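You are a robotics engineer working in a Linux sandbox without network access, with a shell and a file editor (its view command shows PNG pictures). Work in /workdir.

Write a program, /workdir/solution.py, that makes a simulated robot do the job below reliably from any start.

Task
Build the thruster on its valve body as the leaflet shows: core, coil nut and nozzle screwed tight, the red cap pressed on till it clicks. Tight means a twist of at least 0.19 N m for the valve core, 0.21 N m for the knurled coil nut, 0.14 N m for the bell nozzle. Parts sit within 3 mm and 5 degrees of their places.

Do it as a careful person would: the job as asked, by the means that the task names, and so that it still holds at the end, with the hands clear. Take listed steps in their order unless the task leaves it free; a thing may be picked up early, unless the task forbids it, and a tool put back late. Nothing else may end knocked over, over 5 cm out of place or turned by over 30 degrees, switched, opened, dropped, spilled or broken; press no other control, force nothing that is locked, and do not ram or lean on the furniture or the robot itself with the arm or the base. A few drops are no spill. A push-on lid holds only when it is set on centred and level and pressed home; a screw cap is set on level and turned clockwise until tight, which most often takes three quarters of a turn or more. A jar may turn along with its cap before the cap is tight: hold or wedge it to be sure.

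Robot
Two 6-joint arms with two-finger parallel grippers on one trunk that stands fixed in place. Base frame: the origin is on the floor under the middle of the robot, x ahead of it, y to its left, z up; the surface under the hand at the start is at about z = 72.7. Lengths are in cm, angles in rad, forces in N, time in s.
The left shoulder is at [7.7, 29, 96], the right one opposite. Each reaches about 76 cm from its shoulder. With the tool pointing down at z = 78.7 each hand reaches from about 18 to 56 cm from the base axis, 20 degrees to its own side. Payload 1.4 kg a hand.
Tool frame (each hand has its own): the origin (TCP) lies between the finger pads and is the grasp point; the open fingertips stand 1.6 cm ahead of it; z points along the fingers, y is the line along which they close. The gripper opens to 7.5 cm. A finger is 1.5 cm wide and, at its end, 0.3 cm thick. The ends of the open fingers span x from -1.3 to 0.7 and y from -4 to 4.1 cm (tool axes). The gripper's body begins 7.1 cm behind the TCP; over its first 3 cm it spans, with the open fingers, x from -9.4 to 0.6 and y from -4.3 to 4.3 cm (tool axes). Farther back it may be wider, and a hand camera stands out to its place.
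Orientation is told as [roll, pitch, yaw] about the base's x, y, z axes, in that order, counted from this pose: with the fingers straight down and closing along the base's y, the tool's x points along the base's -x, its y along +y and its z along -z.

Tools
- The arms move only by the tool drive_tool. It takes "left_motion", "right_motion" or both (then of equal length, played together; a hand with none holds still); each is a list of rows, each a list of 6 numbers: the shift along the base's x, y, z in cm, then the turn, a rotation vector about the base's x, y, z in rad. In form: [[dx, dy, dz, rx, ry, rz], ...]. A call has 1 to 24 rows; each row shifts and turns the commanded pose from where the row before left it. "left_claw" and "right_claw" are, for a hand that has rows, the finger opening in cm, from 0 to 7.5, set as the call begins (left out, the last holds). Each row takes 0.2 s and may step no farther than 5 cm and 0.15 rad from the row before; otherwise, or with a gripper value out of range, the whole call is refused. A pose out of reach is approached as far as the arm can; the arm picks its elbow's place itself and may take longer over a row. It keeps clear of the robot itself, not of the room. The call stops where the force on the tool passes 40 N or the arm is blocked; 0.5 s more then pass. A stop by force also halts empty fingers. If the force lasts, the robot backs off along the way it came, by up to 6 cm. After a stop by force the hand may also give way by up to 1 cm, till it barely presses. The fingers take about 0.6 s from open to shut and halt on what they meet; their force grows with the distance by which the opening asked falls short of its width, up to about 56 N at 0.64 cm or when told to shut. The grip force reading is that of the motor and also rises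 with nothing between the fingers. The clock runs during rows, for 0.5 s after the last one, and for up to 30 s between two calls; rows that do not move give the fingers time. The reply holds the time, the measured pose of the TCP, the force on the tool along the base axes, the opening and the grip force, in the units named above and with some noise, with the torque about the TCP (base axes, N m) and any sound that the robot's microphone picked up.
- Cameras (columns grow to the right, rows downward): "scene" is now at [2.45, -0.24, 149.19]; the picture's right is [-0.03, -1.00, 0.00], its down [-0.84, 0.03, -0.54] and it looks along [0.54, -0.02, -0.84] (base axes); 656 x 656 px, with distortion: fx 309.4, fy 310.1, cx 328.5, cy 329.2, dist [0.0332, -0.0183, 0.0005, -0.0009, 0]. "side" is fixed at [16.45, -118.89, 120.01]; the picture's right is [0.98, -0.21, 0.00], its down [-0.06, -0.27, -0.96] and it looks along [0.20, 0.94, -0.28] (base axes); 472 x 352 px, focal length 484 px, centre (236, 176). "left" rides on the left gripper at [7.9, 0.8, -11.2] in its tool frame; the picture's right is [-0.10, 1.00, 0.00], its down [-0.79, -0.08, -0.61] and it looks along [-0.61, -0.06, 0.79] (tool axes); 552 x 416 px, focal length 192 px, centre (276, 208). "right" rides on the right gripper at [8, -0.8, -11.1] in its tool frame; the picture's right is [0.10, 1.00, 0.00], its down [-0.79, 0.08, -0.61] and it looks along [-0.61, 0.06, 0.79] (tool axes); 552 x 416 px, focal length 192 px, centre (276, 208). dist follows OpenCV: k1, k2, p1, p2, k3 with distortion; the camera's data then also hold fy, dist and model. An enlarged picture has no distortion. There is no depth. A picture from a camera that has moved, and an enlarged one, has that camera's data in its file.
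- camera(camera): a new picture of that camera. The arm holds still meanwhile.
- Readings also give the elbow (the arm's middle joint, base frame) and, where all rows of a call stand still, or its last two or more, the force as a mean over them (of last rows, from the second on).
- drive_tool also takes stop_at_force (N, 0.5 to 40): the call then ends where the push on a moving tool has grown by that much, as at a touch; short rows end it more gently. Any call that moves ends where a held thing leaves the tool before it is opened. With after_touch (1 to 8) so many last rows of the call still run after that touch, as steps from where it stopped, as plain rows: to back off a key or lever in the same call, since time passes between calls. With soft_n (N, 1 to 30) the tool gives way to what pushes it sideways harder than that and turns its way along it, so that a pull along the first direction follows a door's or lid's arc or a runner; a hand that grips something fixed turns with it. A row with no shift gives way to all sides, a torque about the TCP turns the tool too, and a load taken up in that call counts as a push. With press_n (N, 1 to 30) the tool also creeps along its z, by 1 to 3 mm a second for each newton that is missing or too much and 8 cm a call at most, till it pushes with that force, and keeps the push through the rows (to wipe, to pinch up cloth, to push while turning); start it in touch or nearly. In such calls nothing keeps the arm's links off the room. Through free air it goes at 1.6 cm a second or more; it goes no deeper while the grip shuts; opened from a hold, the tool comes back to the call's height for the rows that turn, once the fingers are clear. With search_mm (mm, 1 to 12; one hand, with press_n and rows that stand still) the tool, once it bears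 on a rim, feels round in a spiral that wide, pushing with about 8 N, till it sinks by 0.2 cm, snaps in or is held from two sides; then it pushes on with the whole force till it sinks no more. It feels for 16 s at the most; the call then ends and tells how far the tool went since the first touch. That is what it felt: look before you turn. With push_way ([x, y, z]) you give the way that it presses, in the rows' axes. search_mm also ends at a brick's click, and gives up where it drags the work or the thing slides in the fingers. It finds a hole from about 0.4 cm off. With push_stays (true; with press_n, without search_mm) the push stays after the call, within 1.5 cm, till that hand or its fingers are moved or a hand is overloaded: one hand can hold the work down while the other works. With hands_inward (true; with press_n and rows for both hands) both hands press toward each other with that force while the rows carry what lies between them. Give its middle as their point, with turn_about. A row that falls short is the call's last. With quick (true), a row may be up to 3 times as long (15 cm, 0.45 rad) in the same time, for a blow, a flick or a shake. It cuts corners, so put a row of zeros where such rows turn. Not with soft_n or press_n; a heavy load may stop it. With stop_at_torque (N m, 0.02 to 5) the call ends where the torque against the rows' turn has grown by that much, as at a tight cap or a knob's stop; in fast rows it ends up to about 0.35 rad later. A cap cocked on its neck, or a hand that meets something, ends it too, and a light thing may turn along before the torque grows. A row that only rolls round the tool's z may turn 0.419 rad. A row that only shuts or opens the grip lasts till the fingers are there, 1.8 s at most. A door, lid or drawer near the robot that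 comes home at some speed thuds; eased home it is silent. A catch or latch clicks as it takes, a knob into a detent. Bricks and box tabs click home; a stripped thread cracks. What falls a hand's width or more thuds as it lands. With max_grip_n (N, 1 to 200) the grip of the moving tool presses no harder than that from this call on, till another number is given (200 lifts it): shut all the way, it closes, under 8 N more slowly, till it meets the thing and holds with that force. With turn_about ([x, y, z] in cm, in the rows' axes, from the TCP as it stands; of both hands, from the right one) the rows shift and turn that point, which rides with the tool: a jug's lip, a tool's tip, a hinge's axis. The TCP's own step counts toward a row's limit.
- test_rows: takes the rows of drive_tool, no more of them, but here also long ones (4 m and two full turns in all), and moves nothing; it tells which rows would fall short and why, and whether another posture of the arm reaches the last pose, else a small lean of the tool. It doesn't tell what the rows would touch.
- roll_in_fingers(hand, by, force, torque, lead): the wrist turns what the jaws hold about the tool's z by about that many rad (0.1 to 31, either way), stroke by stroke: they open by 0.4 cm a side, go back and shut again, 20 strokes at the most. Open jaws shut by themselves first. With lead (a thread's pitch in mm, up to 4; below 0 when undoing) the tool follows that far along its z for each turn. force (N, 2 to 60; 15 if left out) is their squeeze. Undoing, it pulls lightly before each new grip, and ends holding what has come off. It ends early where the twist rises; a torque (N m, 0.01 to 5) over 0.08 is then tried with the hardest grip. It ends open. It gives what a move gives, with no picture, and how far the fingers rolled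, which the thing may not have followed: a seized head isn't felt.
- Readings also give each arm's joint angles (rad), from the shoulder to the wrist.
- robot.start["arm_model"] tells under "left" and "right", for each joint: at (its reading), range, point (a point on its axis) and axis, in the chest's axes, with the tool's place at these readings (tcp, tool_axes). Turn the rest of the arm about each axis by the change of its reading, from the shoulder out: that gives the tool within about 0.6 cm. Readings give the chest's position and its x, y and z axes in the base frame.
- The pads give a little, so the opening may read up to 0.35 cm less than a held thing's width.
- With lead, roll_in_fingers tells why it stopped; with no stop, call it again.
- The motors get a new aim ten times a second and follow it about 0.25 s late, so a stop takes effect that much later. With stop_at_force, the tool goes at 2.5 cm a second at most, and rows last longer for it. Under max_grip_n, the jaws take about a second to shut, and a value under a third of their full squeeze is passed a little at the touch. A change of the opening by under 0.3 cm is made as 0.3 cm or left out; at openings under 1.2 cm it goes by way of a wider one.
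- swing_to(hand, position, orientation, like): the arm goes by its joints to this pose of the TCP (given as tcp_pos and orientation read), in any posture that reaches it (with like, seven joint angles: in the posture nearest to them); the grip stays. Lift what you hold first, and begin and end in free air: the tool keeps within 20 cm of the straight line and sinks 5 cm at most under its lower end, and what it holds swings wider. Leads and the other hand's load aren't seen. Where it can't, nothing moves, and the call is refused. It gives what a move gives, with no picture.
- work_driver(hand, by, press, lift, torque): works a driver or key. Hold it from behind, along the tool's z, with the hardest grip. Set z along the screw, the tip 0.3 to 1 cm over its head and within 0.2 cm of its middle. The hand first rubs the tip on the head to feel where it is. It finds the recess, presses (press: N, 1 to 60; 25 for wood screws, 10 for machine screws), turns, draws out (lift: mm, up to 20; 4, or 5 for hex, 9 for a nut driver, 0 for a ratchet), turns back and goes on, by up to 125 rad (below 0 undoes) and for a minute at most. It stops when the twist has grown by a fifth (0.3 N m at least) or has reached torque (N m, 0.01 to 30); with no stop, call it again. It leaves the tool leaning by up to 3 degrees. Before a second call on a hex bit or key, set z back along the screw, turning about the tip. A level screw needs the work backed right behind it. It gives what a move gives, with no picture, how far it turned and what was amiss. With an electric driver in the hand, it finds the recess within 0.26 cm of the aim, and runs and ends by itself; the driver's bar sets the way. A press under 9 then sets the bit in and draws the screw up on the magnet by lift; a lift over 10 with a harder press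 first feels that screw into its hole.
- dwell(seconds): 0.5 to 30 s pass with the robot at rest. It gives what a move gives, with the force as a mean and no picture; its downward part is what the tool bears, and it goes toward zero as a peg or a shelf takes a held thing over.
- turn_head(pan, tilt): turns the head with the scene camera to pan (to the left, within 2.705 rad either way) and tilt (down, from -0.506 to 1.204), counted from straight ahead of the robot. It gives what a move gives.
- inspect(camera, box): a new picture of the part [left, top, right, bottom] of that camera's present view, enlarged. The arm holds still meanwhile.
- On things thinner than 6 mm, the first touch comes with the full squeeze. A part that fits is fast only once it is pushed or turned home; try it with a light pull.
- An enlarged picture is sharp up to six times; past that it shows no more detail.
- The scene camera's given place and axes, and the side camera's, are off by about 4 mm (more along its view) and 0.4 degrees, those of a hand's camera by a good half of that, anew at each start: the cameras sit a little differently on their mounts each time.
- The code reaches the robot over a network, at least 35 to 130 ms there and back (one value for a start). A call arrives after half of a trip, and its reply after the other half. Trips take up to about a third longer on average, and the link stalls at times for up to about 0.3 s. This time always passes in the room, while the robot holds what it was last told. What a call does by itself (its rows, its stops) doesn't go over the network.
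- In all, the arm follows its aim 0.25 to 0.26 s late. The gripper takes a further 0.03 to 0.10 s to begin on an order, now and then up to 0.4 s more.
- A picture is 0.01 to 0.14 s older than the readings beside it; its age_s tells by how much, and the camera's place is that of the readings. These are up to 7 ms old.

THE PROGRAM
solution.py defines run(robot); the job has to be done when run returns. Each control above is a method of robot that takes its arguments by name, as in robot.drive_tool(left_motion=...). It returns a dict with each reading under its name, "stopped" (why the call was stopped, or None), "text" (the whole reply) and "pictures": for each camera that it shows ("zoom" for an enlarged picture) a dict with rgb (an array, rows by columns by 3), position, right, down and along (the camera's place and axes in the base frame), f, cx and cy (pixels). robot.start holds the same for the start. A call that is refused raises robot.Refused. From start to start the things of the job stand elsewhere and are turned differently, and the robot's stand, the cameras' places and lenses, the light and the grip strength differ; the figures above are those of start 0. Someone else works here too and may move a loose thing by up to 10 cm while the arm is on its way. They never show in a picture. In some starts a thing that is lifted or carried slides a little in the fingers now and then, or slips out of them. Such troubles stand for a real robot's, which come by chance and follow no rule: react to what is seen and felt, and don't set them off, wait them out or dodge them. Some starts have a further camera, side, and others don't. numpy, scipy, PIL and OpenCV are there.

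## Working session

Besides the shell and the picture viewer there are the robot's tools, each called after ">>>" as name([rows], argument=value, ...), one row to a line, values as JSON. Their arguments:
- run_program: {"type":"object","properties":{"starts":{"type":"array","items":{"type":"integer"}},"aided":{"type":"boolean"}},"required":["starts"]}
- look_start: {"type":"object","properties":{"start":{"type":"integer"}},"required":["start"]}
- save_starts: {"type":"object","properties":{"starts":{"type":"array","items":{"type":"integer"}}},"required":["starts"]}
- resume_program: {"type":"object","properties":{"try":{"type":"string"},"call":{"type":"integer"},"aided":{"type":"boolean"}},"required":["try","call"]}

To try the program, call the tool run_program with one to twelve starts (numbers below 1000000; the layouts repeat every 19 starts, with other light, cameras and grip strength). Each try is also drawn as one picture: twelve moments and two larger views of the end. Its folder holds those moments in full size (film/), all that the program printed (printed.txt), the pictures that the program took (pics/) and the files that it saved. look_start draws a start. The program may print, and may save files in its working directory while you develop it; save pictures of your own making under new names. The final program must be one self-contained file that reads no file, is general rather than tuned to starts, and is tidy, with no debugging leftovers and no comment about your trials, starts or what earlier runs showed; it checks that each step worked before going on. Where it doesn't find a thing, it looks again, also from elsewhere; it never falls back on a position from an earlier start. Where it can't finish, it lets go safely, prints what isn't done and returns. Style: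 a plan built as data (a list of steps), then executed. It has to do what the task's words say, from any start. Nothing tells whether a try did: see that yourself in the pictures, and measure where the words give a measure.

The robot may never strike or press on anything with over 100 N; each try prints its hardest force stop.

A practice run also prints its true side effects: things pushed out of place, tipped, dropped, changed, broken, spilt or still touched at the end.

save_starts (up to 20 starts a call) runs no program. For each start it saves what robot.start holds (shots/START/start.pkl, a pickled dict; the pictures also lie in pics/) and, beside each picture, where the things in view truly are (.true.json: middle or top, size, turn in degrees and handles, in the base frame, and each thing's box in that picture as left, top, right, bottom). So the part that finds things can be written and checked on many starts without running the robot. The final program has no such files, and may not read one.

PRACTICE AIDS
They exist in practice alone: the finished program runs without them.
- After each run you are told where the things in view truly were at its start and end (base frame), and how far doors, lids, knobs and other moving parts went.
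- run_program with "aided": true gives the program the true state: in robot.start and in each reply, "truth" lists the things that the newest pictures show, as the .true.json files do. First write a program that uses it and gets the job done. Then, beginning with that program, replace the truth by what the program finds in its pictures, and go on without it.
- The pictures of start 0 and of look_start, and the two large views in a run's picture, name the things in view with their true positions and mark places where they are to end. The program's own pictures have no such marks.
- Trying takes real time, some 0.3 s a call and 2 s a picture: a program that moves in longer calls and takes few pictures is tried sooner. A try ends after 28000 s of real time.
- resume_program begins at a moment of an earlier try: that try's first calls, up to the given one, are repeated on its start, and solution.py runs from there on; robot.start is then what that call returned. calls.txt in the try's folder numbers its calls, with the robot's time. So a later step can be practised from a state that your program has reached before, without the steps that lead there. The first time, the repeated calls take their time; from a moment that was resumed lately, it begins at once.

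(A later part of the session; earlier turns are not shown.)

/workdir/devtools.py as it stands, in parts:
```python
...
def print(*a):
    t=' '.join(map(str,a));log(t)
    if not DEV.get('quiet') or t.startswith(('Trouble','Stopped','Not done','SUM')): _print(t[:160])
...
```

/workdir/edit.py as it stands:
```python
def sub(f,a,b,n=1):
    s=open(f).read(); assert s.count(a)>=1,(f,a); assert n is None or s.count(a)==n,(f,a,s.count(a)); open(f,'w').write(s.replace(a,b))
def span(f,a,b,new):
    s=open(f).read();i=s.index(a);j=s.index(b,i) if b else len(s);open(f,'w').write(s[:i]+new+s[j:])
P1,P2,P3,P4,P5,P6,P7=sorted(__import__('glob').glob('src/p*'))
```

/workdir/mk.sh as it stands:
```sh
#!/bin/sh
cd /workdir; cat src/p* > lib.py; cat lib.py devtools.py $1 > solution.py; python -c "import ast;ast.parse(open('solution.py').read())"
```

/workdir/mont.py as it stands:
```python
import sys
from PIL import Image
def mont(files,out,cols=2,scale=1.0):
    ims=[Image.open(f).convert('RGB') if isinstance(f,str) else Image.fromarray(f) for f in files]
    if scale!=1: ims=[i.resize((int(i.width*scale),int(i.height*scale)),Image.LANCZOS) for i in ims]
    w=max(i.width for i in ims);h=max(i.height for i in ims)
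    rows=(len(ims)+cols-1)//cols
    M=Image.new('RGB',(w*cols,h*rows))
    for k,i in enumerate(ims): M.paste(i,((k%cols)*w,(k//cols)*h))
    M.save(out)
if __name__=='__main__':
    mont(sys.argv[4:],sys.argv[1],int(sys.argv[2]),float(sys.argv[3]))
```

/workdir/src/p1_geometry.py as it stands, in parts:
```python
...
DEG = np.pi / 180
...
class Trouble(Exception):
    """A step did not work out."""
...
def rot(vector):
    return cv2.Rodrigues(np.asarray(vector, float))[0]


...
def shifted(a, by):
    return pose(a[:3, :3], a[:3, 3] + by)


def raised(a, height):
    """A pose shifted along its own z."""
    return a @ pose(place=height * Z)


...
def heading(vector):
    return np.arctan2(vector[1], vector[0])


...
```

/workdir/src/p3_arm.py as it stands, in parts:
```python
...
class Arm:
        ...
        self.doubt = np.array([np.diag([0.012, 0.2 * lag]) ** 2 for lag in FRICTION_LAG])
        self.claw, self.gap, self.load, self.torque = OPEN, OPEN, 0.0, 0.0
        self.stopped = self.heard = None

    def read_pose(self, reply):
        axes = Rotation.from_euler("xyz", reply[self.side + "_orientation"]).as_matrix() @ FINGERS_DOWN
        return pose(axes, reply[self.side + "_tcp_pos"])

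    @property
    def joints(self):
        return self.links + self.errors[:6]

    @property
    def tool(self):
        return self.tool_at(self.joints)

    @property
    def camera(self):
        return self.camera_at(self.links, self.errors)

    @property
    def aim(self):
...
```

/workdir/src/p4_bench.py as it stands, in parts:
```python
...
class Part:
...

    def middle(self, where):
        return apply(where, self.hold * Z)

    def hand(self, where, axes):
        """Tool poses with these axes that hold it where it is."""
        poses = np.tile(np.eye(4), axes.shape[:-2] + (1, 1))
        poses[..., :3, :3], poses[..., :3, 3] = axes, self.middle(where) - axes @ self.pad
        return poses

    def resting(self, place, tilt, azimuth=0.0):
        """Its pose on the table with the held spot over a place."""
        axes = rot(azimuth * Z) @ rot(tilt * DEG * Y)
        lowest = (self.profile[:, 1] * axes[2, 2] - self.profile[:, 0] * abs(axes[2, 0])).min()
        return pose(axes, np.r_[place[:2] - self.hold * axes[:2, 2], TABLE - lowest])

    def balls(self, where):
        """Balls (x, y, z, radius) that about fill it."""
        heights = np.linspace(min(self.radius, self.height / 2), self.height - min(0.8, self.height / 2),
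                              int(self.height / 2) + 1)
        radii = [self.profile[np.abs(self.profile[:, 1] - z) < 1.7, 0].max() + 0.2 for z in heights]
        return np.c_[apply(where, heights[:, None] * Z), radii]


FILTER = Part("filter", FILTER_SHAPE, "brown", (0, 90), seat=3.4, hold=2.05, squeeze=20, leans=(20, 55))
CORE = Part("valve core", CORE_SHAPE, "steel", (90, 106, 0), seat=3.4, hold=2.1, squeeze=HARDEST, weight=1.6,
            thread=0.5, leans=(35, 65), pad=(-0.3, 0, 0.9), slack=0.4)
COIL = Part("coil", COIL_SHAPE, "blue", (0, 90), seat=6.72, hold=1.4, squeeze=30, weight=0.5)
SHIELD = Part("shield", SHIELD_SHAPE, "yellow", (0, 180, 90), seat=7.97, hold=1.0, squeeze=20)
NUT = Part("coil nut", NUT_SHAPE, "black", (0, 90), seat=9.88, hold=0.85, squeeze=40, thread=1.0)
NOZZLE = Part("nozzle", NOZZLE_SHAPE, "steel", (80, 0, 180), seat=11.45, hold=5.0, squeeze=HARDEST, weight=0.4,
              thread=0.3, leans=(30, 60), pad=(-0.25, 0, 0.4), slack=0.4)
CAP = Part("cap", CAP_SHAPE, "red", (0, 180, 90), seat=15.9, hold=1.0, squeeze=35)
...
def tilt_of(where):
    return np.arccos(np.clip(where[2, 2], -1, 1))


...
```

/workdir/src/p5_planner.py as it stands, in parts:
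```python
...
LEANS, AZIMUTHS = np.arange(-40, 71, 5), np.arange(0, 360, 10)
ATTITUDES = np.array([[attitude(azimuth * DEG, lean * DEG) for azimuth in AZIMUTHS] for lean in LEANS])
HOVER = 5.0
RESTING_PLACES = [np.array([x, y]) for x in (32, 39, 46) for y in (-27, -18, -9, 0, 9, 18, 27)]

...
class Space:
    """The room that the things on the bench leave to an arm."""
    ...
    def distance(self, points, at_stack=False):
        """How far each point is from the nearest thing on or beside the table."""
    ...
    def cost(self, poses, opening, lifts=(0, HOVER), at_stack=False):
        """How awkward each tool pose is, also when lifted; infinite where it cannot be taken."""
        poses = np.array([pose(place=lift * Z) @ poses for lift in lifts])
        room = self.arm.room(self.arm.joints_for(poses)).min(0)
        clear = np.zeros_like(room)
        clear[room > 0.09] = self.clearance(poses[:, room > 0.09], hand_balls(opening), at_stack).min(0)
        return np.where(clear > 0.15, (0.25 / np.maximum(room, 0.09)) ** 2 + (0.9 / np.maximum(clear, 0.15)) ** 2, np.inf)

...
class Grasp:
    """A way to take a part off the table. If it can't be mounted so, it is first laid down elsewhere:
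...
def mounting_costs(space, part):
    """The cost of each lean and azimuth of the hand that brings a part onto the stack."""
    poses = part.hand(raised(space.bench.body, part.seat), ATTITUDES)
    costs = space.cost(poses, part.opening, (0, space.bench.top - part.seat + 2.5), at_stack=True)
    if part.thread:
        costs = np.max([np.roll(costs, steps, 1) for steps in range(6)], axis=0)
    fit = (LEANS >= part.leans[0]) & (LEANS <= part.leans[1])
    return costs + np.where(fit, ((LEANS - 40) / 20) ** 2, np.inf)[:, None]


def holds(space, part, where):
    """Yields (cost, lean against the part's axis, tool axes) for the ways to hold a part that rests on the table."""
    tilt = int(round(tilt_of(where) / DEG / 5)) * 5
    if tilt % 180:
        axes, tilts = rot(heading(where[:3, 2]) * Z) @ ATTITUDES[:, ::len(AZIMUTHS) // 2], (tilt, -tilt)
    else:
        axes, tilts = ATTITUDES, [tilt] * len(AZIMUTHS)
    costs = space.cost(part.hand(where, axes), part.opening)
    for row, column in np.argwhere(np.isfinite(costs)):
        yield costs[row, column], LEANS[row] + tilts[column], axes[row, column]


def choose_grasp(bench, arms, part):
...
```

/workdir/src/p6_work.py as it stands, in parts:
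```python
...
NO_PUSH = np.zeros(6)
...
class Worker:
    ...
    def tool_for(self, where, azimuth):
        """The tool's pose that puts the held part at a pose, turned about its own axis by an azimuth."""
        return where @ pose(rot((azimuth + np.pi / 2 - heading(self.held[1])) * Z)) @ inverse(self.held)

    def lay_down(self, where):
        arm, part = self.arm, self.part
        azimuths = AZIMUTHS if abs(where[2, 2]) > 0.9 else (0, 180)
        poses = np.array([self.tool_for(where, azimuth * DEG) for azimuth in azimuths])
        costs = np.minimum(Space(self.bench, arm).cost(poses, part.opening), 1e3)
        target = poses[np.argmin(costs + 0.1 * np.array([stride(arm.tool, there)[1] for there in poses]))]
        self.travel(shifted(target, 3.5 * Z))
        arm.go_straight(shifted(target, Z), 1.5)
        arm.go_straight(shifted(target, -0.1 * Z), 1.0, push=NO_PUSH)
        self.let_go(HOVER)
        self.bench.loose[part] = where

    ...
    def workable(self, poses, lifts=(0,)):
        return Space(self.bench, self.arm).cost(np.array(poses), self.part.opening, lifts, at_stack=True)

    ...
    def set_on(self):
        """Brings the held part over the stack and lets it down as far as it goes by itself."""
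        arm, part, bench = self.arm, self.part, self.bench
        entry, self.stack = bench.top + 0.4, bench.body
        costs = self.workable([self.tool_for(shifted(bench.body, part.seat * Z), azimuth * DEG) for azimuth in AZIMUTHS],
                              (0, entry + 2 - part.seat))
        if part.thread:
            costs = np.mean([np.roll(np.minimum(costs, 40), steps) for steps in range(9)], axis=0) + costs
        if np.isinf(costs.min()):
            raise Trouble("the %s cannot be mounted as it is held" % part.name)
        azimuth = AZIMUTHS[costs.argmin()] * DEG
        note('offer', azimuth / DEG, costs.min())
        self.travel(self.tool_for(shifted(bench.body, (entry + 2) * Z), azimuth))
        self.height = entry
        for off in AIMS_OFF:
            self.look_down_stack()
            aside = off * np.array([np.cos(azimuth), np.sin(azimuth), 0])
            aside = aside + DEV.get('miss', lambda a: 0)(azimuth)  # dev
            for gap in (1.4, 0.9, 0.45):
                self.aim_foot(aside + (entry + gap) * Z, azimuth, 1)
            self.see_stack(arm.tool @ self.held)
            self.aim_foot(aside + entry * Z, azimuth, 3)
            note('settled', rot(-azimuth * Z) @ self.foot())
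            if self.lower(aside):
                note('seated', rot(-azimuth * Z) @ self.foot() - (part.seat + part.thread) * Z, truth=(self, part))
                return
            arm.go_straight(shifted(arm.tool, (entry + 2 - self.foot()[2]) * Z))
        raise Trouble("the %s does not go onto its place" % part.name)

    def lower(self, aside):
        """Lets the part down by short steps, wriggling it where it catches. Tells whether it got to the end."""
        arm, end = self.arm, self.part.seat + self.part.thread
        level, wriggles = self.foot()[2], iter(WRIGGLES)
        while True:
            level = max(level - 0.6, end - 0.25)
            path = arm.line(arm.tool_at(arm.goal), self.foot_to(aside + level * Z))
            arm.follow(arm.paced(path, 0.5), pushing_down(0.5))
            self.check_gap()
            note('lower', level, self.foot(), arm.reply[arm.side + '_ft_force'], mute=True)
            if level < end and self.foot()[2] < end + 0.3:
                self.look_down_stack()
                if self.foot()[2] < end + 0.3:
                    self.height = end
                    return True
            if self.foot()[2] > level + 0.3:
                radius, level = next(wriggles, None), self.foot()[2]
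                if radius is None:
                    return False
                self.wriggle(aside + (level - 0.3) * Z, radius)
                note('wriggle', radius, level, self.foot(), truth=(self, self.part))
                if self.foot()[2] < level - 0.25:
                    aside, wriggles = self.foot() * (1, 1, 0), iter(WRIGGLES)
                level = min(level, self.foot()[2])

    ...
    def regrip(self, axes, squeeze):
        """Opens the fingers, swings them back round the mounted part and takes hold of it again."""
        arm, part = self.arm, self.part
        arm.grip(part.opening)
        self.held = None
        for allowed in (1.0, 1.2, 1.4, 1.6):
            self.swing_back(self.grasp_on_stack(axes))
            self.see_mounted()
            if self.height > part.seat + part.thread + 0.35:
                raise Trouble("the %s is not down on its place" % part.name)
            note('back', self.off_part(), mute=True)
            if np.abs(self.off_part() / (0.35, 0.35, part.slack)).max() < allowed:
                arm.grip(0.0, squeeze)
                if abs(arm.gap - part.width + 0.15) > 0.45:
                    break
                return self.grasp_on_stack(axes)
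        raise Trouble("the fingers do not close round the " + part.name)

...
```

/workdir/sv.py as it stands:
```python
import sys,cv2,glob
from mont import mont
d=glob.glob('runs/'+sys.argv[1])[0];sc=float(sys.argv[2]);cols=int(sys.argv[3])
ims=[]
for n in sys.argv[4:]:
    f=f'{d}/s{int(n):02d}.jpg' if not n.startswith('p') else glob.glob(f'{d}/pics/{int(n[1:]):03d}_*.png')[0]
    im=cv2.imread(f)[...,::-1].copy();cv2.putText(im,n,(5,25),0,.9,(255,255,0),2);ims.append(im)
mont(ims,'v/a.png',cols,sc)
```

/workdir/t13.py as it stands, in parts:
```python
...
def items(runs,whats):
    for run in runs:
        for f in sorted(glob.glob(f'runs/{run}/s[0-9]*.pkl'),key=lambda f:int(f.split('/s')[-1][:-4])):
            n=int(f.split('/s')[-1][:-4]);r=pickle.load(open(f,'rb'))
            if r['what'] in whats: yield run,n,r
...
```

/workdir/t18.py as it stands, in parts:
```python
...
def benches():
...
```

```bash
cd /workdir; export OMP_NUM_THREADS=1 OPENBLAS_NUM_THREADS=1; cat > /tmp/ed.py <<'E'
from edit import *
sub(P4,'(90, 106, 0), seat=3.4, hold=2.1','(106, 90, 0), seat=3.4, hold=2.2')
sub(P4,'''    def middle(self, where):''','''    @property
    def perch(self):
        """The height of its foot where it comes to rest before it is screwed down."""
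        return self.seat + self.thread

    def middle(self, where):''')
span(P5,'''    poses = part.hand(raised(space.bench.body''','    fit = ','''    poses = part.hand(raised(space.bench.body, part.perch), ATTITUDES)
    costs = space.cost(poses, part.opening, (0, space.bench.top - part.perch + 2.5), at_stack=True)
    if part.thread:
        costs = np.max([np.roll(costs, steps, 1) for steps in range(4)], axis=0)
''')
sub(P6,'''        costs = self.workable([self.tool_for(shifted(bench.body, part.seat * Z), azimuth * DEG) for azimuth in AZIMUTHS],
                              (0, entry + 2 - part.seat))''','''        costs = self.workable([self.tool_for(raised(bench.body, part.perch), azimuth * DEG) for azimuth in AZIMUTHS],
                              (0, entry + 2 - part.perch))''')
sub(P6,"arm, end = self.arm, self.part.seat + self.part.thread","arm, end = self.arm, self.part.perch")
sub(P6,"part.seat + part.thread + 0.35","part.perch + 0.35")
sub(P6,"(part.seat + part.thread) * Z","part.perch * Z")
sub(P6,"shifted(target, -0.1 * Z), 1.0, push=NO_PUSH","shifted(target, -0.3 * Z), 1.0, push=NO_PUSH")
E
PYTHONPATH=. python /tmp/ed.py; ./mk.sh e14.py; cat > t19.py <<'E'
from t18 import *
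ORDER=[FILTER,CORE,COIL,SHIELD,NUT,NOZZLE,CAP]
rng=np.random.default_rng(0)
for name,w in benches():
    b=w.bench;s=name[5:];t=time.time()
    for p in ORDER:
        keep=b.loose[p]
        variants=[keep]+([p.resting(p.middle(keep),106,heading(keep[:3,2]))] if p is CORE else [])
        if len(sys.argv)>1: variants=[p.resting(p.middle(keep),tl,rng.uniform(0,6.3)) for tl in p.rests[1:]]
        for v in variants:
            b.loose[p]=v;s+=' |%s%.0f'%(p.name[-4:],tilt_of(v)/DEG)
            try:
                for k in range(3):
                    g=choose_grasp(b,w.arms,p)
                    s+=f' {g.arm.side[0]}{g.cost:.1f}/{np.degrees(np.arctan2(-g.axes[2,0],-g.axes[2,2])):.0f}'
                    if g.lay is None:break
                    s+='>';b.loose[p]=g.lay
            except Trouble as e: s+=' FAIL'
        b.loose.pop(p,None);b.mounted[p]=p.seat
    print(s,f'{time.time()-t:.0f}s')
E
python t19.py; python t19.py fallen
```

```text
19 |lter0 r0.4/40 |core90 r10.6/35> l3.9/-40 |core106 r10.5/30> l3.9/-40 |coil1 l0.9/45 |ield1 r0.9/40 | nut0 r1.1/40 |zzle80 r7.9/-0> r0.9/-30 |cap1 l1.9/50 3s
20 |lter0 r0.4/40 |core90 r1.2/-35 |core106 r4.0/-40 |coil1 l0.6/40 |ield0 r0.9/40 | nut0 r1.1/40 |zzle79 l4.1/-35 |cap2 r1.0/40 0s
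21 |lter0 l0.3/40 |core91 r10.5/-10> r3.9/-40 |core106 r10.5/-5> r3.9/-40 |coil1 l0.6/40 |ield1 l0.9/40 | nut0 l1.1/40 |zzle80 l7.9/-0> l0.8/-30 |cap1 l0.9/40 2s
22 |lter0 l0.4/40 |core89 r1.4/-35 |core106 r8.8/-40 |coil1 l0.6/40 |ield1 l1.5/45 | nut0 l1.1/40 |zzle80 r8.1/45> l0.9/-30 |cap0 l1.0/40 1s
23 |lter0 l0.4/40 |core91 l1.4/-35 |core106 l4.1/-40 |coil0 l0.5/40 |ield0 l1.2/45 | nut0 r2.5/50 |zzle79 l8.3/-0> l0.9/-30 |cap1 l1.0/40 1s
24 |lter0 r0.4/40 |core91 r1.2/-35 |core106 r3.9/-40 |coil1 l0.5/40 |ield0 r1.0/40 | nut0 l1.1/40 |zzle80 r8.1/45> l0.9/-30 |cap1 l1.0/40 1s
25 |lter0 r0.5/40 |core91 r10.7/-20> r4.1/-40 |core106 r10.9/-20> r4.1/-40 |coil0 r0.5/40 |ield1 l0.9/40 | nut0 r1.1/40 |zzle79 l0.9/-30 |cap1 l1.0/40 1s
26 |lter0 l0.4/40 |core89 l3.4/-25 |core106 l10.5/-0> l4.0/-40 |coil0 l0.7/40 |ield0 l0.8/40 | nut0 r1.2/45 |zzle81 r8.1/45> l0.9/-30 |cap1 l0.9/40 2s
27 |lter0 l0.4/40 |core90 r10.7/25> r3.9/-40 |core106 r10.8/20> r3.9/-40 |coil1 l0.5/40 |ield1 l0.9/40 | nut0 r1.3/45 |zzle80 l7.9/-0> l0.8/-30 |cap1 l0.9/40 2s
28 |lter0 l0.4/40 |core91 r10.7/35> l3.9/-40 |core106 r10.6/45> l3.9/-40 |coil1 l0.8/40 |ield0 l0.9/40 | nut0 l1.2/45 |zzle80 l7.9/-0> l0.9/-30 |cap2 l1.0/40 2s
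19 |lter90 r12.0/50> r0.4/40 |core90 r1.9/-35 |core0 r0.5/40 |coil90 FAIL |ield180 FAIL |ield90 FAIL | nut90 l1.9/-30 |zzle0 r0.3/40 |zzle180 FAIL |cap180 FAIL |cap90 FAIL 9s
20 |lter90 r10.3/-35 |core90 r2.0/-30 |core0 r0.5/40 |coil90 FAIL |ield180 FAIL |ield90 FAIL | nut90 FAIL |zzle0 l0.4/45 |zzle180 FAIL |cap180 FAIL |cap90 l2.2/-30 6s
21 |lter90 r11.9/50> l0.3/40 |core90 r8.1/-25 |core0 l0.7/45 |coil90 l11.0/55> r0.5/40 |ield180 FAIL |ield90 r4.5/-30 | nut90 l2.1/-30 |zzle0 r0.2/40 |zzle180 FAIL |cap180 FAIL |cap90 FAIL 6s
22 |lter90 FAIL |core90 r10.6/-0> l4.0/-40 |core0 l0.6/40 |coil90 l11.1/55> l0.6/40 |ield180 FAIL |ield90 FAIL | nut90 FAIL |zzle0 l0.3/45 |zzle180 FAIL |cap180 FAIL |cap90 l13.0/55> l0.9/40 11s
23 |lter90 l12.0/50> l0.4/40 |core90 r2.4/-30 |core0 l0.5/40 |coil90 l10.7/55> l0.6/40 |ield180 FAIL |ield90 r2.8/-30 | nut90 FAIL |zzle0 l0.2/40 |zzle180 FAIL |cap180 FAIL |cap90 l2.2/-35 9s
24 |lter90 l5.4/-35 |core90 r10.6/-0> r3.9/-40 |core0 r0.6/40 |coil90 l4.8/-30 |ield180 FAIL |ield90 r12.6/55> l0.8/40 | nut90 l2.6/-35 |zzle0 l0.2/40 |zzle180 FAIL |cap180 FAIL |cap90 l12.9/55> l0.9/40 7s
25 |lter90 l5.4/-35 |core90 r1.4/-35 |core0 l0.6/40 |coil90 FAIL |ield180 FAIL |ield90 FAIL | nut90 FAIL |zzle0 r0.3/40 |zzle180 FAIL |cap180 FAIL |cap90 l2.0/-35 5s
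26 |lter90 FAIL |core90 l4.0/-25 |core0 r0.5/40 |coil90 l1.2/-35 |ield180 FAIL |ield90 l4.2/-35 | nut90 FAIL |zzle0 l0.2/40 |zzle180 FAIL |cap180 FAIL |cap90 FAIL 7s
27 |lter90 FAIL |core90 r10.6/30> l3.9/-40 |core0 l0.5/40 |coil90 FAIL |ield180 FAIL |ield90 r5.4/-30 | nut90 FAIL |zzle0 l0.2/40 |zzle180 FAIL |cap180 FAIL |cap90 FAIL 8s
28 |lter90 FAIL |core90 r10.7/30> l3.9/-40 |core0 r1.1/45 |coil90 FAIL |ield180 FAIL |ield90 l12.7/55> l0.9/40 | nut90 FAIL |zzle0 l0.4/40 |zzle180 FAIL |cap180 FAIL |cap90 FAIL 11s
```

```bash
cd /workdir; export OMP_NUM_THREADS=1 OPENBLAS_NUM_THREADS=1; cat > /tmp/ed.py <<'E'
from edit import *
span(P5,'def holds(space',None,'''def holds(spaces, part, where):
    """The ways to hold a part that rests on the table: (cost, tool axes) for each (arm, lean against its axis)."""
    tilt, found = int(round(tilt_of(where) / DEG / 5)) * 5, {}
    if tilt % 180:
        axes, tilts = rot(heading(where[:3, 2]) * Z) @ ATTITUDES[:, ::len(AZIMUTHS) // 2], (tilt, -tilt)
    else:
        axes, tilts = ATTITUDES, [tilt] * len(AZIMUTHS)
    for space in spaces:
        costs = space.cost(part.hand(where, axes), part.opening)
        for row, column in sorted(np.argwhere(np.isfinite(costs)), key=lambda at: -costs[tuple(at)]):
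            found[space.arm, (LEANS[row] + tilts[column]) % 360] = costs[row, column], axes[row, column]
    return found


def resting_poses(space, part):
    """Yields the poses in which a part can be laid down, clear of everything."""
    for place, tilt in itertools.product(RESTING_PLACES, part.rests[:1] if part.rests[0] else (0, 90)):
        for azimuth in range(0, 360, 30) if tilt else [0]:
            lay = part.resting(place, tilt, azimuth * DEG)
            if space.distance(part.balls(lay)[:, :3]).min() > part.radius + 2.5:
                yield lay


def choose_grasp(bench, arms, part):
    """Works back from the holds that can mount a part to those that can lay it down for a better one."""
    spaces = [Space(bench, arm, part) for arm in arms]
    onward = {(space.arm, lean): (cost, None) for space in spaces
              for lean, cost in zip(LEANS % 360, mounting_costs(space, part).min(1))}

    def best(options):
        return min((Grasp(cost + onward[key][0], key[0], axes, onward[key][1])
                    for key, (cost, axes) in options.items() if key in onward),
                   key=lambda grasp: grasp.cost, default=Grasp(np.inf))

    here = holds(spaces, part, bench.loose[part])
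    if best(here).cost > 2 * LAYING_COST:
        for lay, options in 3 * [(lay, holds(spaces, part, lay)) for lay in resting_poses(spaces[0], part)]:
            after = best(options).cost + LAYING_COST
            for key, (cost, _) in options.items():
                if cost + after < onward.get(key, (np.inf,))[0]:
                    onward[key] = cost + after, lay
    if np.isinf(best(here).cost):
        raise Trouble("neither hand can get at the " + part.name)
    return best(here)
''')
sub(P5,"HOVER = 5.0\n","HOVER, LAYING_COST = 5.0, 6.0\n")
E
PYTHONPATH=. python /tmp/ed.py; ./mk.sh e14.py; sed -i 's/for k in range(3)/for k in range(4)/; s/s+=.>.;/s+=">%.0f"%(tilt_of(g.lay)\/DEG);/' t19.py; python t19.py; python t19.py fallen
```

```text
19 |lter0 r0.4/40 |core90 r10.6/35>106 l3.9/-40 |core106 r10.5/30>106 l3.9/-40 |coil1 l0.9/45 |ield1 r0.9/40 | nut0 r1.1/40 |zzle80 r7.9/-0>80 r0.9/-30 |cap1 l1.9/50 2s
20 |lter0 r0.4/40 |core90 r1.2/-35 |core106 r4.0/-40 |coil1 l0.6/40 |ield0 r0.9/40 | nut0 r1.1/40 |zzle79 l4.1/-35 |cap2 r1.0/40 0s
21 |lter0 l0.3/40 |core91 r10.5/-10>106 r3.9/-40 |core106 r10.5/-5>106 r3.9/-40 |coil1 l0.6/40 |ield1 l0.9/40 | nut0 l1.1/40 |zzle80 l7.9/-0>80 l0.8/-30 |cap1 l0.9/40 2s
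22 |lter0 l0.4/40 |core89 r1.4/-35 |core106 r8.8/-40 |coil1 l0.6/40 |ield1 l1.5/45 | nut0 l1.1/40 |zzle80 r8.1/45>80 l0.9/-30 |cap0 l1.0/40 1s
23 |lter0 l0.4/40 |core91 l1.4/-35 |core106 l4.1/-40 |coil0 l0.5/40 |ield0 l1.2/45 | nut0 r2.5/50 |zzle79 l8.3/-0>80 l0.9/-30 |cap1 l1.0/40 1s
24 |lter0 r0.4/40 |core91 r1.2/-35 |core106 r3.9/-40 |coil1 l0.5/40 |ield0 r1.0/40 | nut0 l1.1/40 |zzle80 r8.1/45>80 l0.9/-30 |cap1 l1.0/40 1s
25 |lter0 r0.5/40 |core91 r10.7/-20>106 r4.1/-40 |core106 r10.9/-20>106 r4.1/-40 |coil0 r0.5/40 |ield1 l0.9/40 | nut0 r1.1/40 |zzle79 l0.9/-30 |cap1 l1.0/40 1s
26 |lter0 l0.4/40 |core89 l3.4/-25 |core106 l10.5/-0>106 l4.0/-40 |coil0 l0.7/40 |ield0 l0.8/40 | nut0 r1.2/45 |zzle81 r8.1/45>80 l0.9/-30 |cap1 l0.9/40 1s
27 |lter0 l0.4/40 |core90 r10.7/25>106 r3.9/-40 |core106 r10.8/20>106 r3.9/-40 |coil1 l0.5/40 |ield1 l0.9/40 | nut0 r1.3/45 |zzle80 l7.9/-0>80 l0.8/-30 |cap1 l0.9/40 2s
28 |lter0 l0.4/40 |core91 r10.7/35>106 l3.9/-40 |core106 r10.6/45>106 l3.9/-40 |coil1 l0.8/40 |ield0 l0.9/40 | nut0 l1.2/45 |zzle80 l7.9/-0>80 l0.9/-30 |cap2 l1.0/40 2s
19 |lter90 r12.0/50>0 r0.4/40 |core90 r1.9/-35 |core0 r0.5/40 |coil90 l7.7/15>90 r1.3/-35 |ield180 r9.9/50>90 r1.0/-35 |ield90 r7.4/30>90 l1.0/-35 | nut90 l1.9/-30 |zzle0 r0.3/40 |zzle180 FAIL |cap180 l12.5/50>90 l1.1/-35 |cap90 l7.5/35>90 r1.0/-35 9s
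20 |lter90 r10.3/-35 |core90 r2.0/-30 |core0 r0.5/40 |coil90 l7.9/35>90 r1.1/-35 |ield180 r9.9/50>90 r1.0/-35 |ield90 r8.1/20>90 r1.0/-35 | nut90 r8.4/35>90 l1.6/-30 |zzle0 l0.4/45 |zzle180 FAIL |cap180 r12.4/50>90 r1.0/-35 |cap90 l2.2/-30 6s
21 |lter90 r11.9/50>0 l0.3/40 |core90 r8.1/-25 |core0 l0.7/45 |coil90 l7.7/5>90 l1.1/-35 |ield180 l9.9/50>90 l1.0/-35 |ield90 r4.5/-30 | nut90 l2.1/-30 |zzle0 r0.2/40 |zzle180 FAIL |cap180 l12.4/50>90 l1.0/-35 |cap90 l7.4/35>90 r1.0/-35 6s
22 |lter90 l13.3/30>90 l5.5/-35 |core90 r10.6/-0>106 l4.0/-40 |core0 l0.6/40 |coil90 l7.7/10>90 l1.1/-35 |ield180 r10.0/50>90 r1.2/-35 |ield90 r7.3/35>90 l1.0/-35 | nut90 l8.4/40>90 r1.7/-30 |zzle0 l0.3/45 |zzle180 FAIL |cap180 l12.4/50>90 l1.0/-35 |cap90 l7.6/20>90 l1.0/-35 10s
23 |lter90 l12.0/50>0 l0.4/40 |core90 r2.4/-30 |core0 l0.5/40 |coil90 l7.8/40>90 r1.3/-35 |ield180 l9.9/50>90 l1.0/-35 |ield90 r2.8/-30 | nut90 r9.4/45>90 l1.6/-30 |zzle0 l0.2/40 |zzle180 FAIL |cap180 l12.4/50>90 l1.0/-35 |cap90 l2.2/-35 8s
24 |lter90 l5.4/-35 |core90 r10.6/-0>106 r3.9/-40 |core0 r0.6/40 |coil90 l4.8/-30 |ield180 r9.9/50>90 r1.0/-35 |ield90 r7.3/45>90 l1.0/-35 | nut90 l2.6/-35 |zzle0 l0.2/40 |zzle180 FAIL |cap180 l12.4/50>90 l1.0/-35 |cap90 l7.4/40>90 r1.0/-35 6s
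25 |lter90 l5.4/-35 |core90 r1.4/-35 |core0 l0.6/40 |coil90 r7.6/35>90 l1.1/-35 |ield180 r10.0/50>90 r1.0/-35 |ield90 r7.5/-0>90 r1.0/-35 | nut90 r9.2/40>90 l1.7/-30 |zzle0 r0.3/40 |zzle180 FAIL |cap180 l12.4/50>90 l1.0/-35 |cap90 l2.0/-35 5s
26 |lter90 l12.8/10>90 r5.4/-35 |core90 l4.0/-25 |core0 r0.5/40 |coil90 l1.2/-35 |ield180 l9.9/50>90 l1.0/-35 |ield90 l4.2/-35 | nut90 FAIL |zzle0 l0.2/40 |zzle180 FAIL |cap180 l12.4/50>90 l1.0/-35 |cap90 l7.4/30>90 r1.0/-35 7s
27 |lter90 l12.8/5>90 l5.5/-35 |core90 r10.6/30>106 l3.9/-40 |core0 l0.5/40 |coil90 l7.8/10>90 l1.2/-35 |ield180 l9.9/50>90 l1.0/-35 |ield90 r5.4/-30 | nut90 r8.4/5>90 r1.6/-30 |zzle0 l0.2/40 |zzle180 FAIL |cap180 r12.4/50>90 r1.1/-35 |cap90 l7.5/40>90 r1.0/-35 8s
28 |lter90 l13.4/45>90 r5.6/-35 |core90 r10.7/30>106 l3.9/-40 |core0 r1.1/45 |coil90 l7.7/-0>90 l1.1/-35 |ield180 l10.0/50>90 l1.1/-35 |ield90 r7.4/35>90 l1.0/-35 | nut90 r8.4/35>90 l1.6/-30 |zzle0 l0.4/40 |zzle180 FAIL |cap180 l12.4/50>90 l1.0/-35 |cap90 l7.6/-5>90 l1.0/-35 11s
```

```bash
cd /workdir
./mk.sh e14.py; head -3 e14.py
```

```text
RESUME=None
REVERSE=False
DEV['quiet']=True
```

>>> run_program(starts=[35,36,37,38], aided=true)

```text
start 35: the program ran to its end; ended at 980 s after 581 calls; force stops 0; side effects: none; picture: runs/033_start35/film.png
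truly, at the start (base frame, cm): sintered gas filter middle [35.3, 10.0, 74.0], turned -151.0 degrees; solenoid coil middle [40.6, 4.1, 74.1], turned -22.0 degrees; coil shield middle [48.2, -29.9, 73.6], turned -114.0 degrees; valve core middle [28.8, -7.2, 74.8], turned -104.0 degrees; knurled coil nut middle [38.8, -31.2, 73.4], turned -90.0 degrees; bell nozzle middle [52.7, 14.9, 74.3], turned 114.0 degrees; nozzle dust cap middle [45.9, -15.8, 73.5], turned 93.0 degrees
truly, at the end (base frame, cm): sintered gas filter middle [52.0, -6.0, 77.4], turned -151.0 degrees; solenoid coil middle [52.0, -6.1, 80.8], turned -62.0 degrees; coil shield middle [52.0, -6.1, 81.6], turned -107.0 degrees; valve core middle [52.0, -6.0, 80.7], turned -137.0 degrees; knurled coil nut middle [52.0, -6.0, 83.2], turned -113.0 degrees; bell nozzle middle [52.0, -6.0, 86.9], turned -155.0 degrees; nozzle dust cap middle [52.0, -6.0, 89.4], turned 142.0 degrees; mirror segment middle [39.0, -67.0, 73.5], turned -96.0 degrees; mirror segment middle [47.5, -67.0, 73.5], turned -76.0 degrees; mirror segment middle [39.0, -76.0, 73.5], turned -70.0 degrees

start 36: the program ran to its end; ended at 998 s after 579 calls; force stops 0; side effects: none; picture: runs/033_start36/film.png
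truly, at the start (base frame, cm): sintered gas filter middle [40.9, 11.0, 74.0], turned 72.0 degrees; solenoid coil middle [48.1, 38.1, 74.1], turned -49.0 degrees; coil shield middle [46.2, -20.5, 73.6], turned 63.0 degrees; valve core middle [59.9, -28.5, 74.8], turned 178.0 degrees; knurled coil nut middle [39.5, 5.6, 73.4], turned 78.0 degrees; bell nozzle middle [30.4, 8.1, 74.3], turned -153.0 degrees; nozzle dust cap middle [39.9, 25.1, 73.5], turned -165.0 degrees; mirror segment middle [39.0, -57.0, 73.5], turned -96.0 degrees; mirror segment middle [47.5, -57.0, 73.5], turned -76.0 degrees; mirror segment middle [39.0, -66.0, 73.5], turned -70.0 degrees; mirror segment middle [47.5, -66.0, 73.5], turned -87.0 degrees; leaflet middle [71.7, 28.9, 86.0], turned -92.0 degrees
truly, at the end (base frame, cm): sintered gas filter middle [52.0, 4.0, 77.4], turned 62.0 degrees; solenoid coil middle [52.0, 3.9, 80.8], turned -47.0 degrees; coil shield middle [52.0, 4.0, 81.6], turned 56.0 degrees; valve core middle [52.0, 4.0, 80.7], turned -101.0 degrees; knurled coil nut middle [52.0, 4.0, 83.2], turned 35.0 degrees; bell nozzle middle [52.0, 4.0, 86.9], turned 163.0 degrees; nozzle dust cap middle [52.0, 4.0, 89.4], turned -122.0 degrees; mirror segment middle [39.0, -57.0, 73.5], turned -96.0 degrees; mirror segment middle [39.0, -66.0, 73.5], turned -70.0 degrees; mirror segment middle [47.5, -57.0, 73.5], turned -76.0 degrees; mirror segment middle [47.5, -66.0, 73.5], turned -87.0 degrees

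start 37: the program ran to its end; ended at 1079 s after 601 calls; force stops 0; side effects: none; picture: runs/033_start37/film.png
truly, at the start (base frame, cm): sintered gas filter middle [48.0, -11.7, 74.0], turned 57.0 degrees; solenoid coil middle [40.8, 11.5, 74.1], turned 151.0 degrees; coil shield middle [26.4, -20.9, 73.6], turned -37.0 degrees; valve core middle [36.8, 3.8, 74.8], turned 170.0 degrees; knurled coil nut middle [37.7, -8.5, 73.4], turned 43.0 degrees; bell nozzle middle [50.9, 14.8, 74.3], turned 88.0 degrees; nozzle dust cap middle [35.6, 25.5, 73.5], turned -168.0 degrees; leaflet middle [71.2, 14.7, 86.0], turned -95.0 degrees
truly, at the end (base frame, cm): sintered gas filter middle [52.0, -1.0, 77.4], turned 96.0 degrees; solenoid coil middle [52.0, -1.0, 80.8], turned 128.0 degrees; coil shield middle [52.0, -1.1, 81.6], turned 9.0 degrees; valve core middle [52.0, -1.0, 80.7], turned -120.0 degrees; knurled coil nut middle [52.0, -1.0, 83.2], turned 89.0 degrees; bell nozzle middle [52.0, -1.0, 86.9], turned -131.0 degrees; nozzle dust cap middle [52.0, -1.0, 89.4], turned 174.0 degrees; mirror segment middle [39.0, -62.0, 73.5], turned -96.0 degrees; mirror segment middle [39.0, -71.0, 73.5], turned -70.0 degrees; mirror segment middle [47.5, -62.0, 73.5], turned -76.0 degrees; mirror segment middle [47.5, -71.0, 73.5], turned -87.0 degrees

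start 38: the program ran to its end; ended at 843 s after 489 calls; force stops 0; side effects: none; picture: runs/033_start38/film.png
truly, at the start (base frame, cm): sintered gas filter middle [41.8, -2.9, 74.0], turned -90.0 degrees; solenoid coil middle [44.2, 27.9, 74.1], turned -119.0 degrees; coil shield middle [49.2, -34.7, 73.6], turned 83.0 degrees; valve core middle [56.0, -26.0, 74.8], turned 23.0 degrees; knurled coil nut middle [48.3, 0.0, 73.4], turned 86.0 degrees; bell nozzle middle [43.6, -15.6, 74.3], turned 139.0 degrees; nozzle dust cap middle [54.2, 26.4, 73.5], turned 47.0 degrees
truly, at the end (base frame, cm): sintered gas filter middle [57.0, -6.0, 77.4], turned -57.0 degrees; solenoid coil middle [56.9, -6.0, 80.8], turned -95.0 degrees; coil shield middle [57.0, -6.1, 81.6], turned 178.0 degrees; valve core middle [57.0, -6.0, 80.7], turned 174.0 degrees; knurled coil nut middle [57.0, -6.0, 83.3], turned -26.0 degrees; bell nozzle middle [43.6, -15.6, 74.3], turned 139.0 degrees; nozzle dust cap middle [54.2, 26.4, 73.5], turned 47.0 degrees; mirror segment middle [44.0, -67.0, 73.5], turned -96.0 degrees; mirror segment middle [44.0, -76.0, 73.5], turned -70.0 degrees; mirror segment middle [52.5, -67.0, 73.5], turned -76.0 degrees
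Trouble: the coil nut is no longer where it was
Trouble: the coil nut is not down on its place
Trouble: the coil nut is not down on its place
Trouble: the coil nut is not down on its place
Trouble: the coil nut is not down on its place
Trouble: the coil nut is not down on its place
Trouble: the coil nut is not down on its place
Trouble: the coil nut is not down on its place
Trouble: the coil nut is not down on its place
Stopped: no attempt has worked
Not done: screw the coil nut tight
Not done: screw the bell nozzle tight
Not done: press the red cap on till it clicks
```

```bash
cd /workdir; sed -n '/grasp coil nut/,$p' runs/033_start38/log.txt | cut -c1-130 | head -60; echo ...; grep -B9 -A8 "not down" runs/033_start38/log.txt | cut -c1-130 | head -70
```

```text
280@425 grasp coil nut right 0.96 
283@433 hover 0.17 [0.84 0.72 -0.21] <77>
Trouble: the coil nut is no longer where it was
289@441 survey [0.78 0.86 0.59]
289@441 grasp coil nut right 1.11 
292@449 hover 0.71 [0.02 0.03 -0.00] <78>
  294@452 down [-0.07 0.07 -0.10]
  294@452 at part [0.07 -0.07 0.10]
297@454 hold 2.86 [0.57 0.64 0.64] [0.06 0.00 1.34] 0.79 <79>
STATE 297
297@454 offer 60.00 0.33
299@458 hold 2.86 [0.66 0.67 0.67] [0.07 0.01 1.33] 0.24 <80>
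300@458 stack 0.57 [0.00 -0.01 -0.32 -0.24 0.12 -0.07] <81>
304@462 stack 0.56 [0.08 0.03 0.11 0.06 -0.10 -0.08] <82>
307@465 settled [0.08 -0.07 12.96]
  308@466 lower 12.36 [-0.19 -0.08 11.93] [-0.40 -0.40 0.90]
  309@467 lower 11.76 [-0.10 -0.04 11.51] [0.30 -0.30 0.80]
  310@468 lower 11.16 [0.01 0.01 10.90] [1.00 -0.50 0.20]
  311@470 lower 10.63 [0.02 0.04 10.86] [-0.20 -1.30 6.60]
312@470 hold 2.88 [0.52 0.57 0.54] [0.21 -0.01 1.14] 1.52 <83>
313@470 stack 0.57 [0.01 0.03 -0.06 -0.10 0.02 0.00] <84>
314@470 seated [-0.22 -0.04 0.10] T [57.0, -6.0, 84.3] y121.0 t0
315@474 strokes right 7.14 50.00 90.00 130.00
  319@482 stack 0.49 [0.01 0.43 0.33 0.30 -0.35 0.04] <85>
  319@482 mounted 0.48 [0.03 -0.10 0.94] <86>
  319@482 back [-0.02 -0.11 -0.40]
  321@487 stack 0.49 [-0.09 -0.10 -0.05 0.20 -0.10 0.06] <87>
  321@487 mounted 0.52 [0.04 -0.07 1.02] <88>
  321@487 back [0.03 0.13 -0.12]
  323@494 stroke 1.02 2.86 124.00 0.05 [0.17 -0.35 -0.38]
  327@502 stack 0.49 [0.03 0.04 0.04 0.20 -0.10 0.12] <89>
  327@502 mounted 0.51 [0.04 -0.06 0.96] <90>
  327@502 back [-0.02 -0.01 0.16]
  329@509 stroke 0.96 2.80 124.00 0.10 [0.02 -0.24 -0.17]
  333@516 stack 0.52 [0.03 0.03 -0.02 0.18 -0.17 0.23] <91>
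  333@516 mounted 0.51 [0.05 -0.06 0.90] <92>
  333@516 back [0.22 0.07 0.12]
  335@523 stroke 0.90 2.80 124.00 0.11 [0.07 -0.27 -0.26]
  339@531 stack 0.50 [-0.01 -0.02 0.04 0.07 0.04 0.14] <93>
  339@531 mounted 0.51 [0.04 -0.05 0.83] <94>
  339@531 back [-0.12 0.10 -0.06]
  341@538 stroke 0.83 2.83 124.00 0.09 [0.10 -0.24 -0.37]
  345@545 stack 0.52 [0.01 0.03 -0.04 0.05 -0.04 0.03] <95>
  345@545 mounted 0.54 [-0.39 0.09 2.77] <96>
Trouble: the coil nut is not down on its place
  349@552 stack 0.53 [0.08 -0.52 -0.31 -0.13 0.09 -0.36] <97>
349@552 mounted 0.69 [0.11 0.06 0.72] <98>
  351@555 down [-0.14 0.04 -0.26]
  352@556 at part [-0.15 -0.08 0.03]
352@556 strokes right 7.03 50.00 90.00 130.00
  355@561 stack 0.54 [-0.17 0.50 0.36 0.00 -0.08 0.17] <99>
  355@561 mounted 0.60 [-0.00 -0.05 2.07] <100>
Trouble: the coil nut is not down on its place
  359@568 stack 0.54 [0.23 -0.50 -0.34 -0.09 0.04 -0.31] <101>
359@568 mounted 0.68 [0.10 0.05 0.73] <102>
  361@572 down [-0.01 -0.00 -0.04]
  361@572 at part [0.01 0.00 0.04]
361@572 strokes right 7.05 50.00 90.00 130.00
  364@576 stack 0.53 [-0.15 0.53 0.33 0.07 -0.09 0.24] <103>
  364@576 mounted 0.46 [0.06 -0.10 0.67] <104>
...
  333@516 mounted 0.51 [0.05 -0.06 0.90] <92>
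  333@516 back [0.22 0.07 0.12]
  335@523 stroke 0.90 2.80 124.00 0.11 [0.07 -0.27 -0.26]
  339@531 stack 0.50 [-0.01 -0.02 0.04 0.07 0.04 0.14] <93>
  339@531 mounted 0.51 [0.04 -0.05 0.83] <94>
  339@531 back [-0.12 0.10 -0.06]
  341@538 stroke 0.83 2.83 124.00 0.09 [0.10 -0.24 -0.37]
  345@545 stack 0.52 [0.01 0.03 -0.04 0.05 -0.04 0.03] <95>
  345@545 mounted 0.54 [-0.39 0.09 2.77] <96>
Trouble: the coil nut is not down on its place
  349@552 stack 0.53 [0.08 -0.52 -0.31 -0.13 0.09 -0.36] <97>
349@552 mounted 0.69 [0.11 0.06 0.72] <98>
  351@555 down [-0.14 0.04 -0.26]
  352@556 at part [-0.15 -0.08 0.03]
352@556 strokes right 7.03 50.00 90.00 130.00
  355@561 stack 0.54 [-0.17 0.50 0.36 0.00 -0.08 0.17] <99>
  355@561 mounted 0.60 [-0.00 -0.05 2.07] <100>
Trouble: the coil nut is not down on its place
  359@568 stack 0.54 [0.23 -0.50 -0.34 -0.09 0.04 -0.31] <101>
359@568 mounted 0.68 [0.10 0.05 0.73] <102>
  361@572 down [-0.01 -0.00 -0.04]
  361@572 at part [0.01 0.00 0.04]
361@572 strokes right 7.05 50.00 90.00 130.00
  364@576 stack 0.53 [-0.15 0.53 0.33 0.07 -0.09 0.24] <103>
  364@576 mounted 0.46 [0.06 -0.10 0.67] <104>
  364@576 back [0.09 -0.30 -0.34]
--
  372@596 mounted 0.51 [0.03 -0.06 0.71] <108>
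  372@596 back [-0.05 -0.09 -0.18]
  374@603 stroke 0.71 2.86 124.00 0.07 [-0.05 -0.19 -0.53]
  378@611 stack 0.51 [-0.05 0.02 -0.06 0.06 0.06 0.10] <109>
  378@611 mounted 0.52 [0.05 -0.07 0.67] <110>
  378@611 back [0.04 0.03 0.06]
  380@617 stroke 0.67 2.86 124.00 0.08 [0.05 -0.22 -0.35]
  384@625 stack 0.53 [0.03 0.03 -0.02 0.07 -0.01 -0.01] <111>
  384@625 mounted 0.55 [0.10 -0.07 2.62] <112>
Trouble: the coil nut is not down on its place
  388@632 stack 0.52 [0.11 -0.53 -0.24 -0.11 0.14 -0.38] <113>
388@632 mounted 0.69 [0.07 0.05 0.54] <114>
  390@636 down [0.08 -0.09 0.06]
  391@637 at part [-0.06 0.04 -0.01]
391@637 strokes right 7.05 50.00 90.00 130.00
  394@641 stack 0.47 [-0.15 0.47 0.33 0.09 0.16 0.03] <115>
  394@641 mounted 0.51 [-0.01 -0.08 0.49] <116>
  394@641 back [-0.03 -0.22 -0.70]
  396@647 stack 0.49 [-0.05 -0.02 -0.05 0.14 -0.03 0.12] <117>
  396@647 mounted 0.53 [0.03 -0.06 2.49] <118>
Trouble: the coil nut is not down on its place
  400@654 stack 0.54 [0.20 -0.44 -0.28 -0.34 0.01 -0.22] <119>
400@654 mounted 0.64 [0.07 0.05 0.53] <120>
  402@657 down [0.05 0.12 0.07]
  402@657 at part [-0.05 -0.12 -0.07]
402@657 strokes right 7.07 50.00 90.00 130.00
  405@662 stack 0.52 [-0.19 0.46 0.32 0.17 -0.07 0.17] <121>
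  405@662 mounted 0.55 [-0.31 0.01 2.16] <122>
Trouble: the coil nut is not down on its place
  409@668 stack 0.57 [0.15 -0.22 -0.08 -0.32 -0.15 -0.14] <123>
409@668 mounted 0.62 [0.07 0.04 0.52] <124>
  411@671 down [-0.17 -0.16 -0.34]
  412@672 at part [-0.14 -0.05 0.04]
412@672 strokes right 7.16 50.00 90.00 130.00
  415@677 stack 0.50 [-0.13 0.23 0.04 0.10 0.07 0.15] <125>
  415@677 mounted 0.48 [0.02 -0.04 0.58] <126>
  415@677 back [0.09 -0.09 0.08]
--
  447@756 mounted 0.52 [0.01 -0.05 0.31] <138>
  447@756 back [-0.03 0.11 -0.03]
  449@762 stroke 0.31 2.80 124.00 0.07 [0.04 -0.30 -0.33]
  453@770 stack 0.52 [-0.06 -0.03 -0.00 0.03 0.10 0.03] <139>
  453@770 mounted 0.52 [0.01 -0.06 0.25] <140>
```

```bash
cd /workdir; export OMP_NUM_THREADS=1 OPENBLAS_NUM_THREADS=1; python sv.py 033_start38 0.8 3 94 96 98 100 112 122
```

```text
(no output)
```

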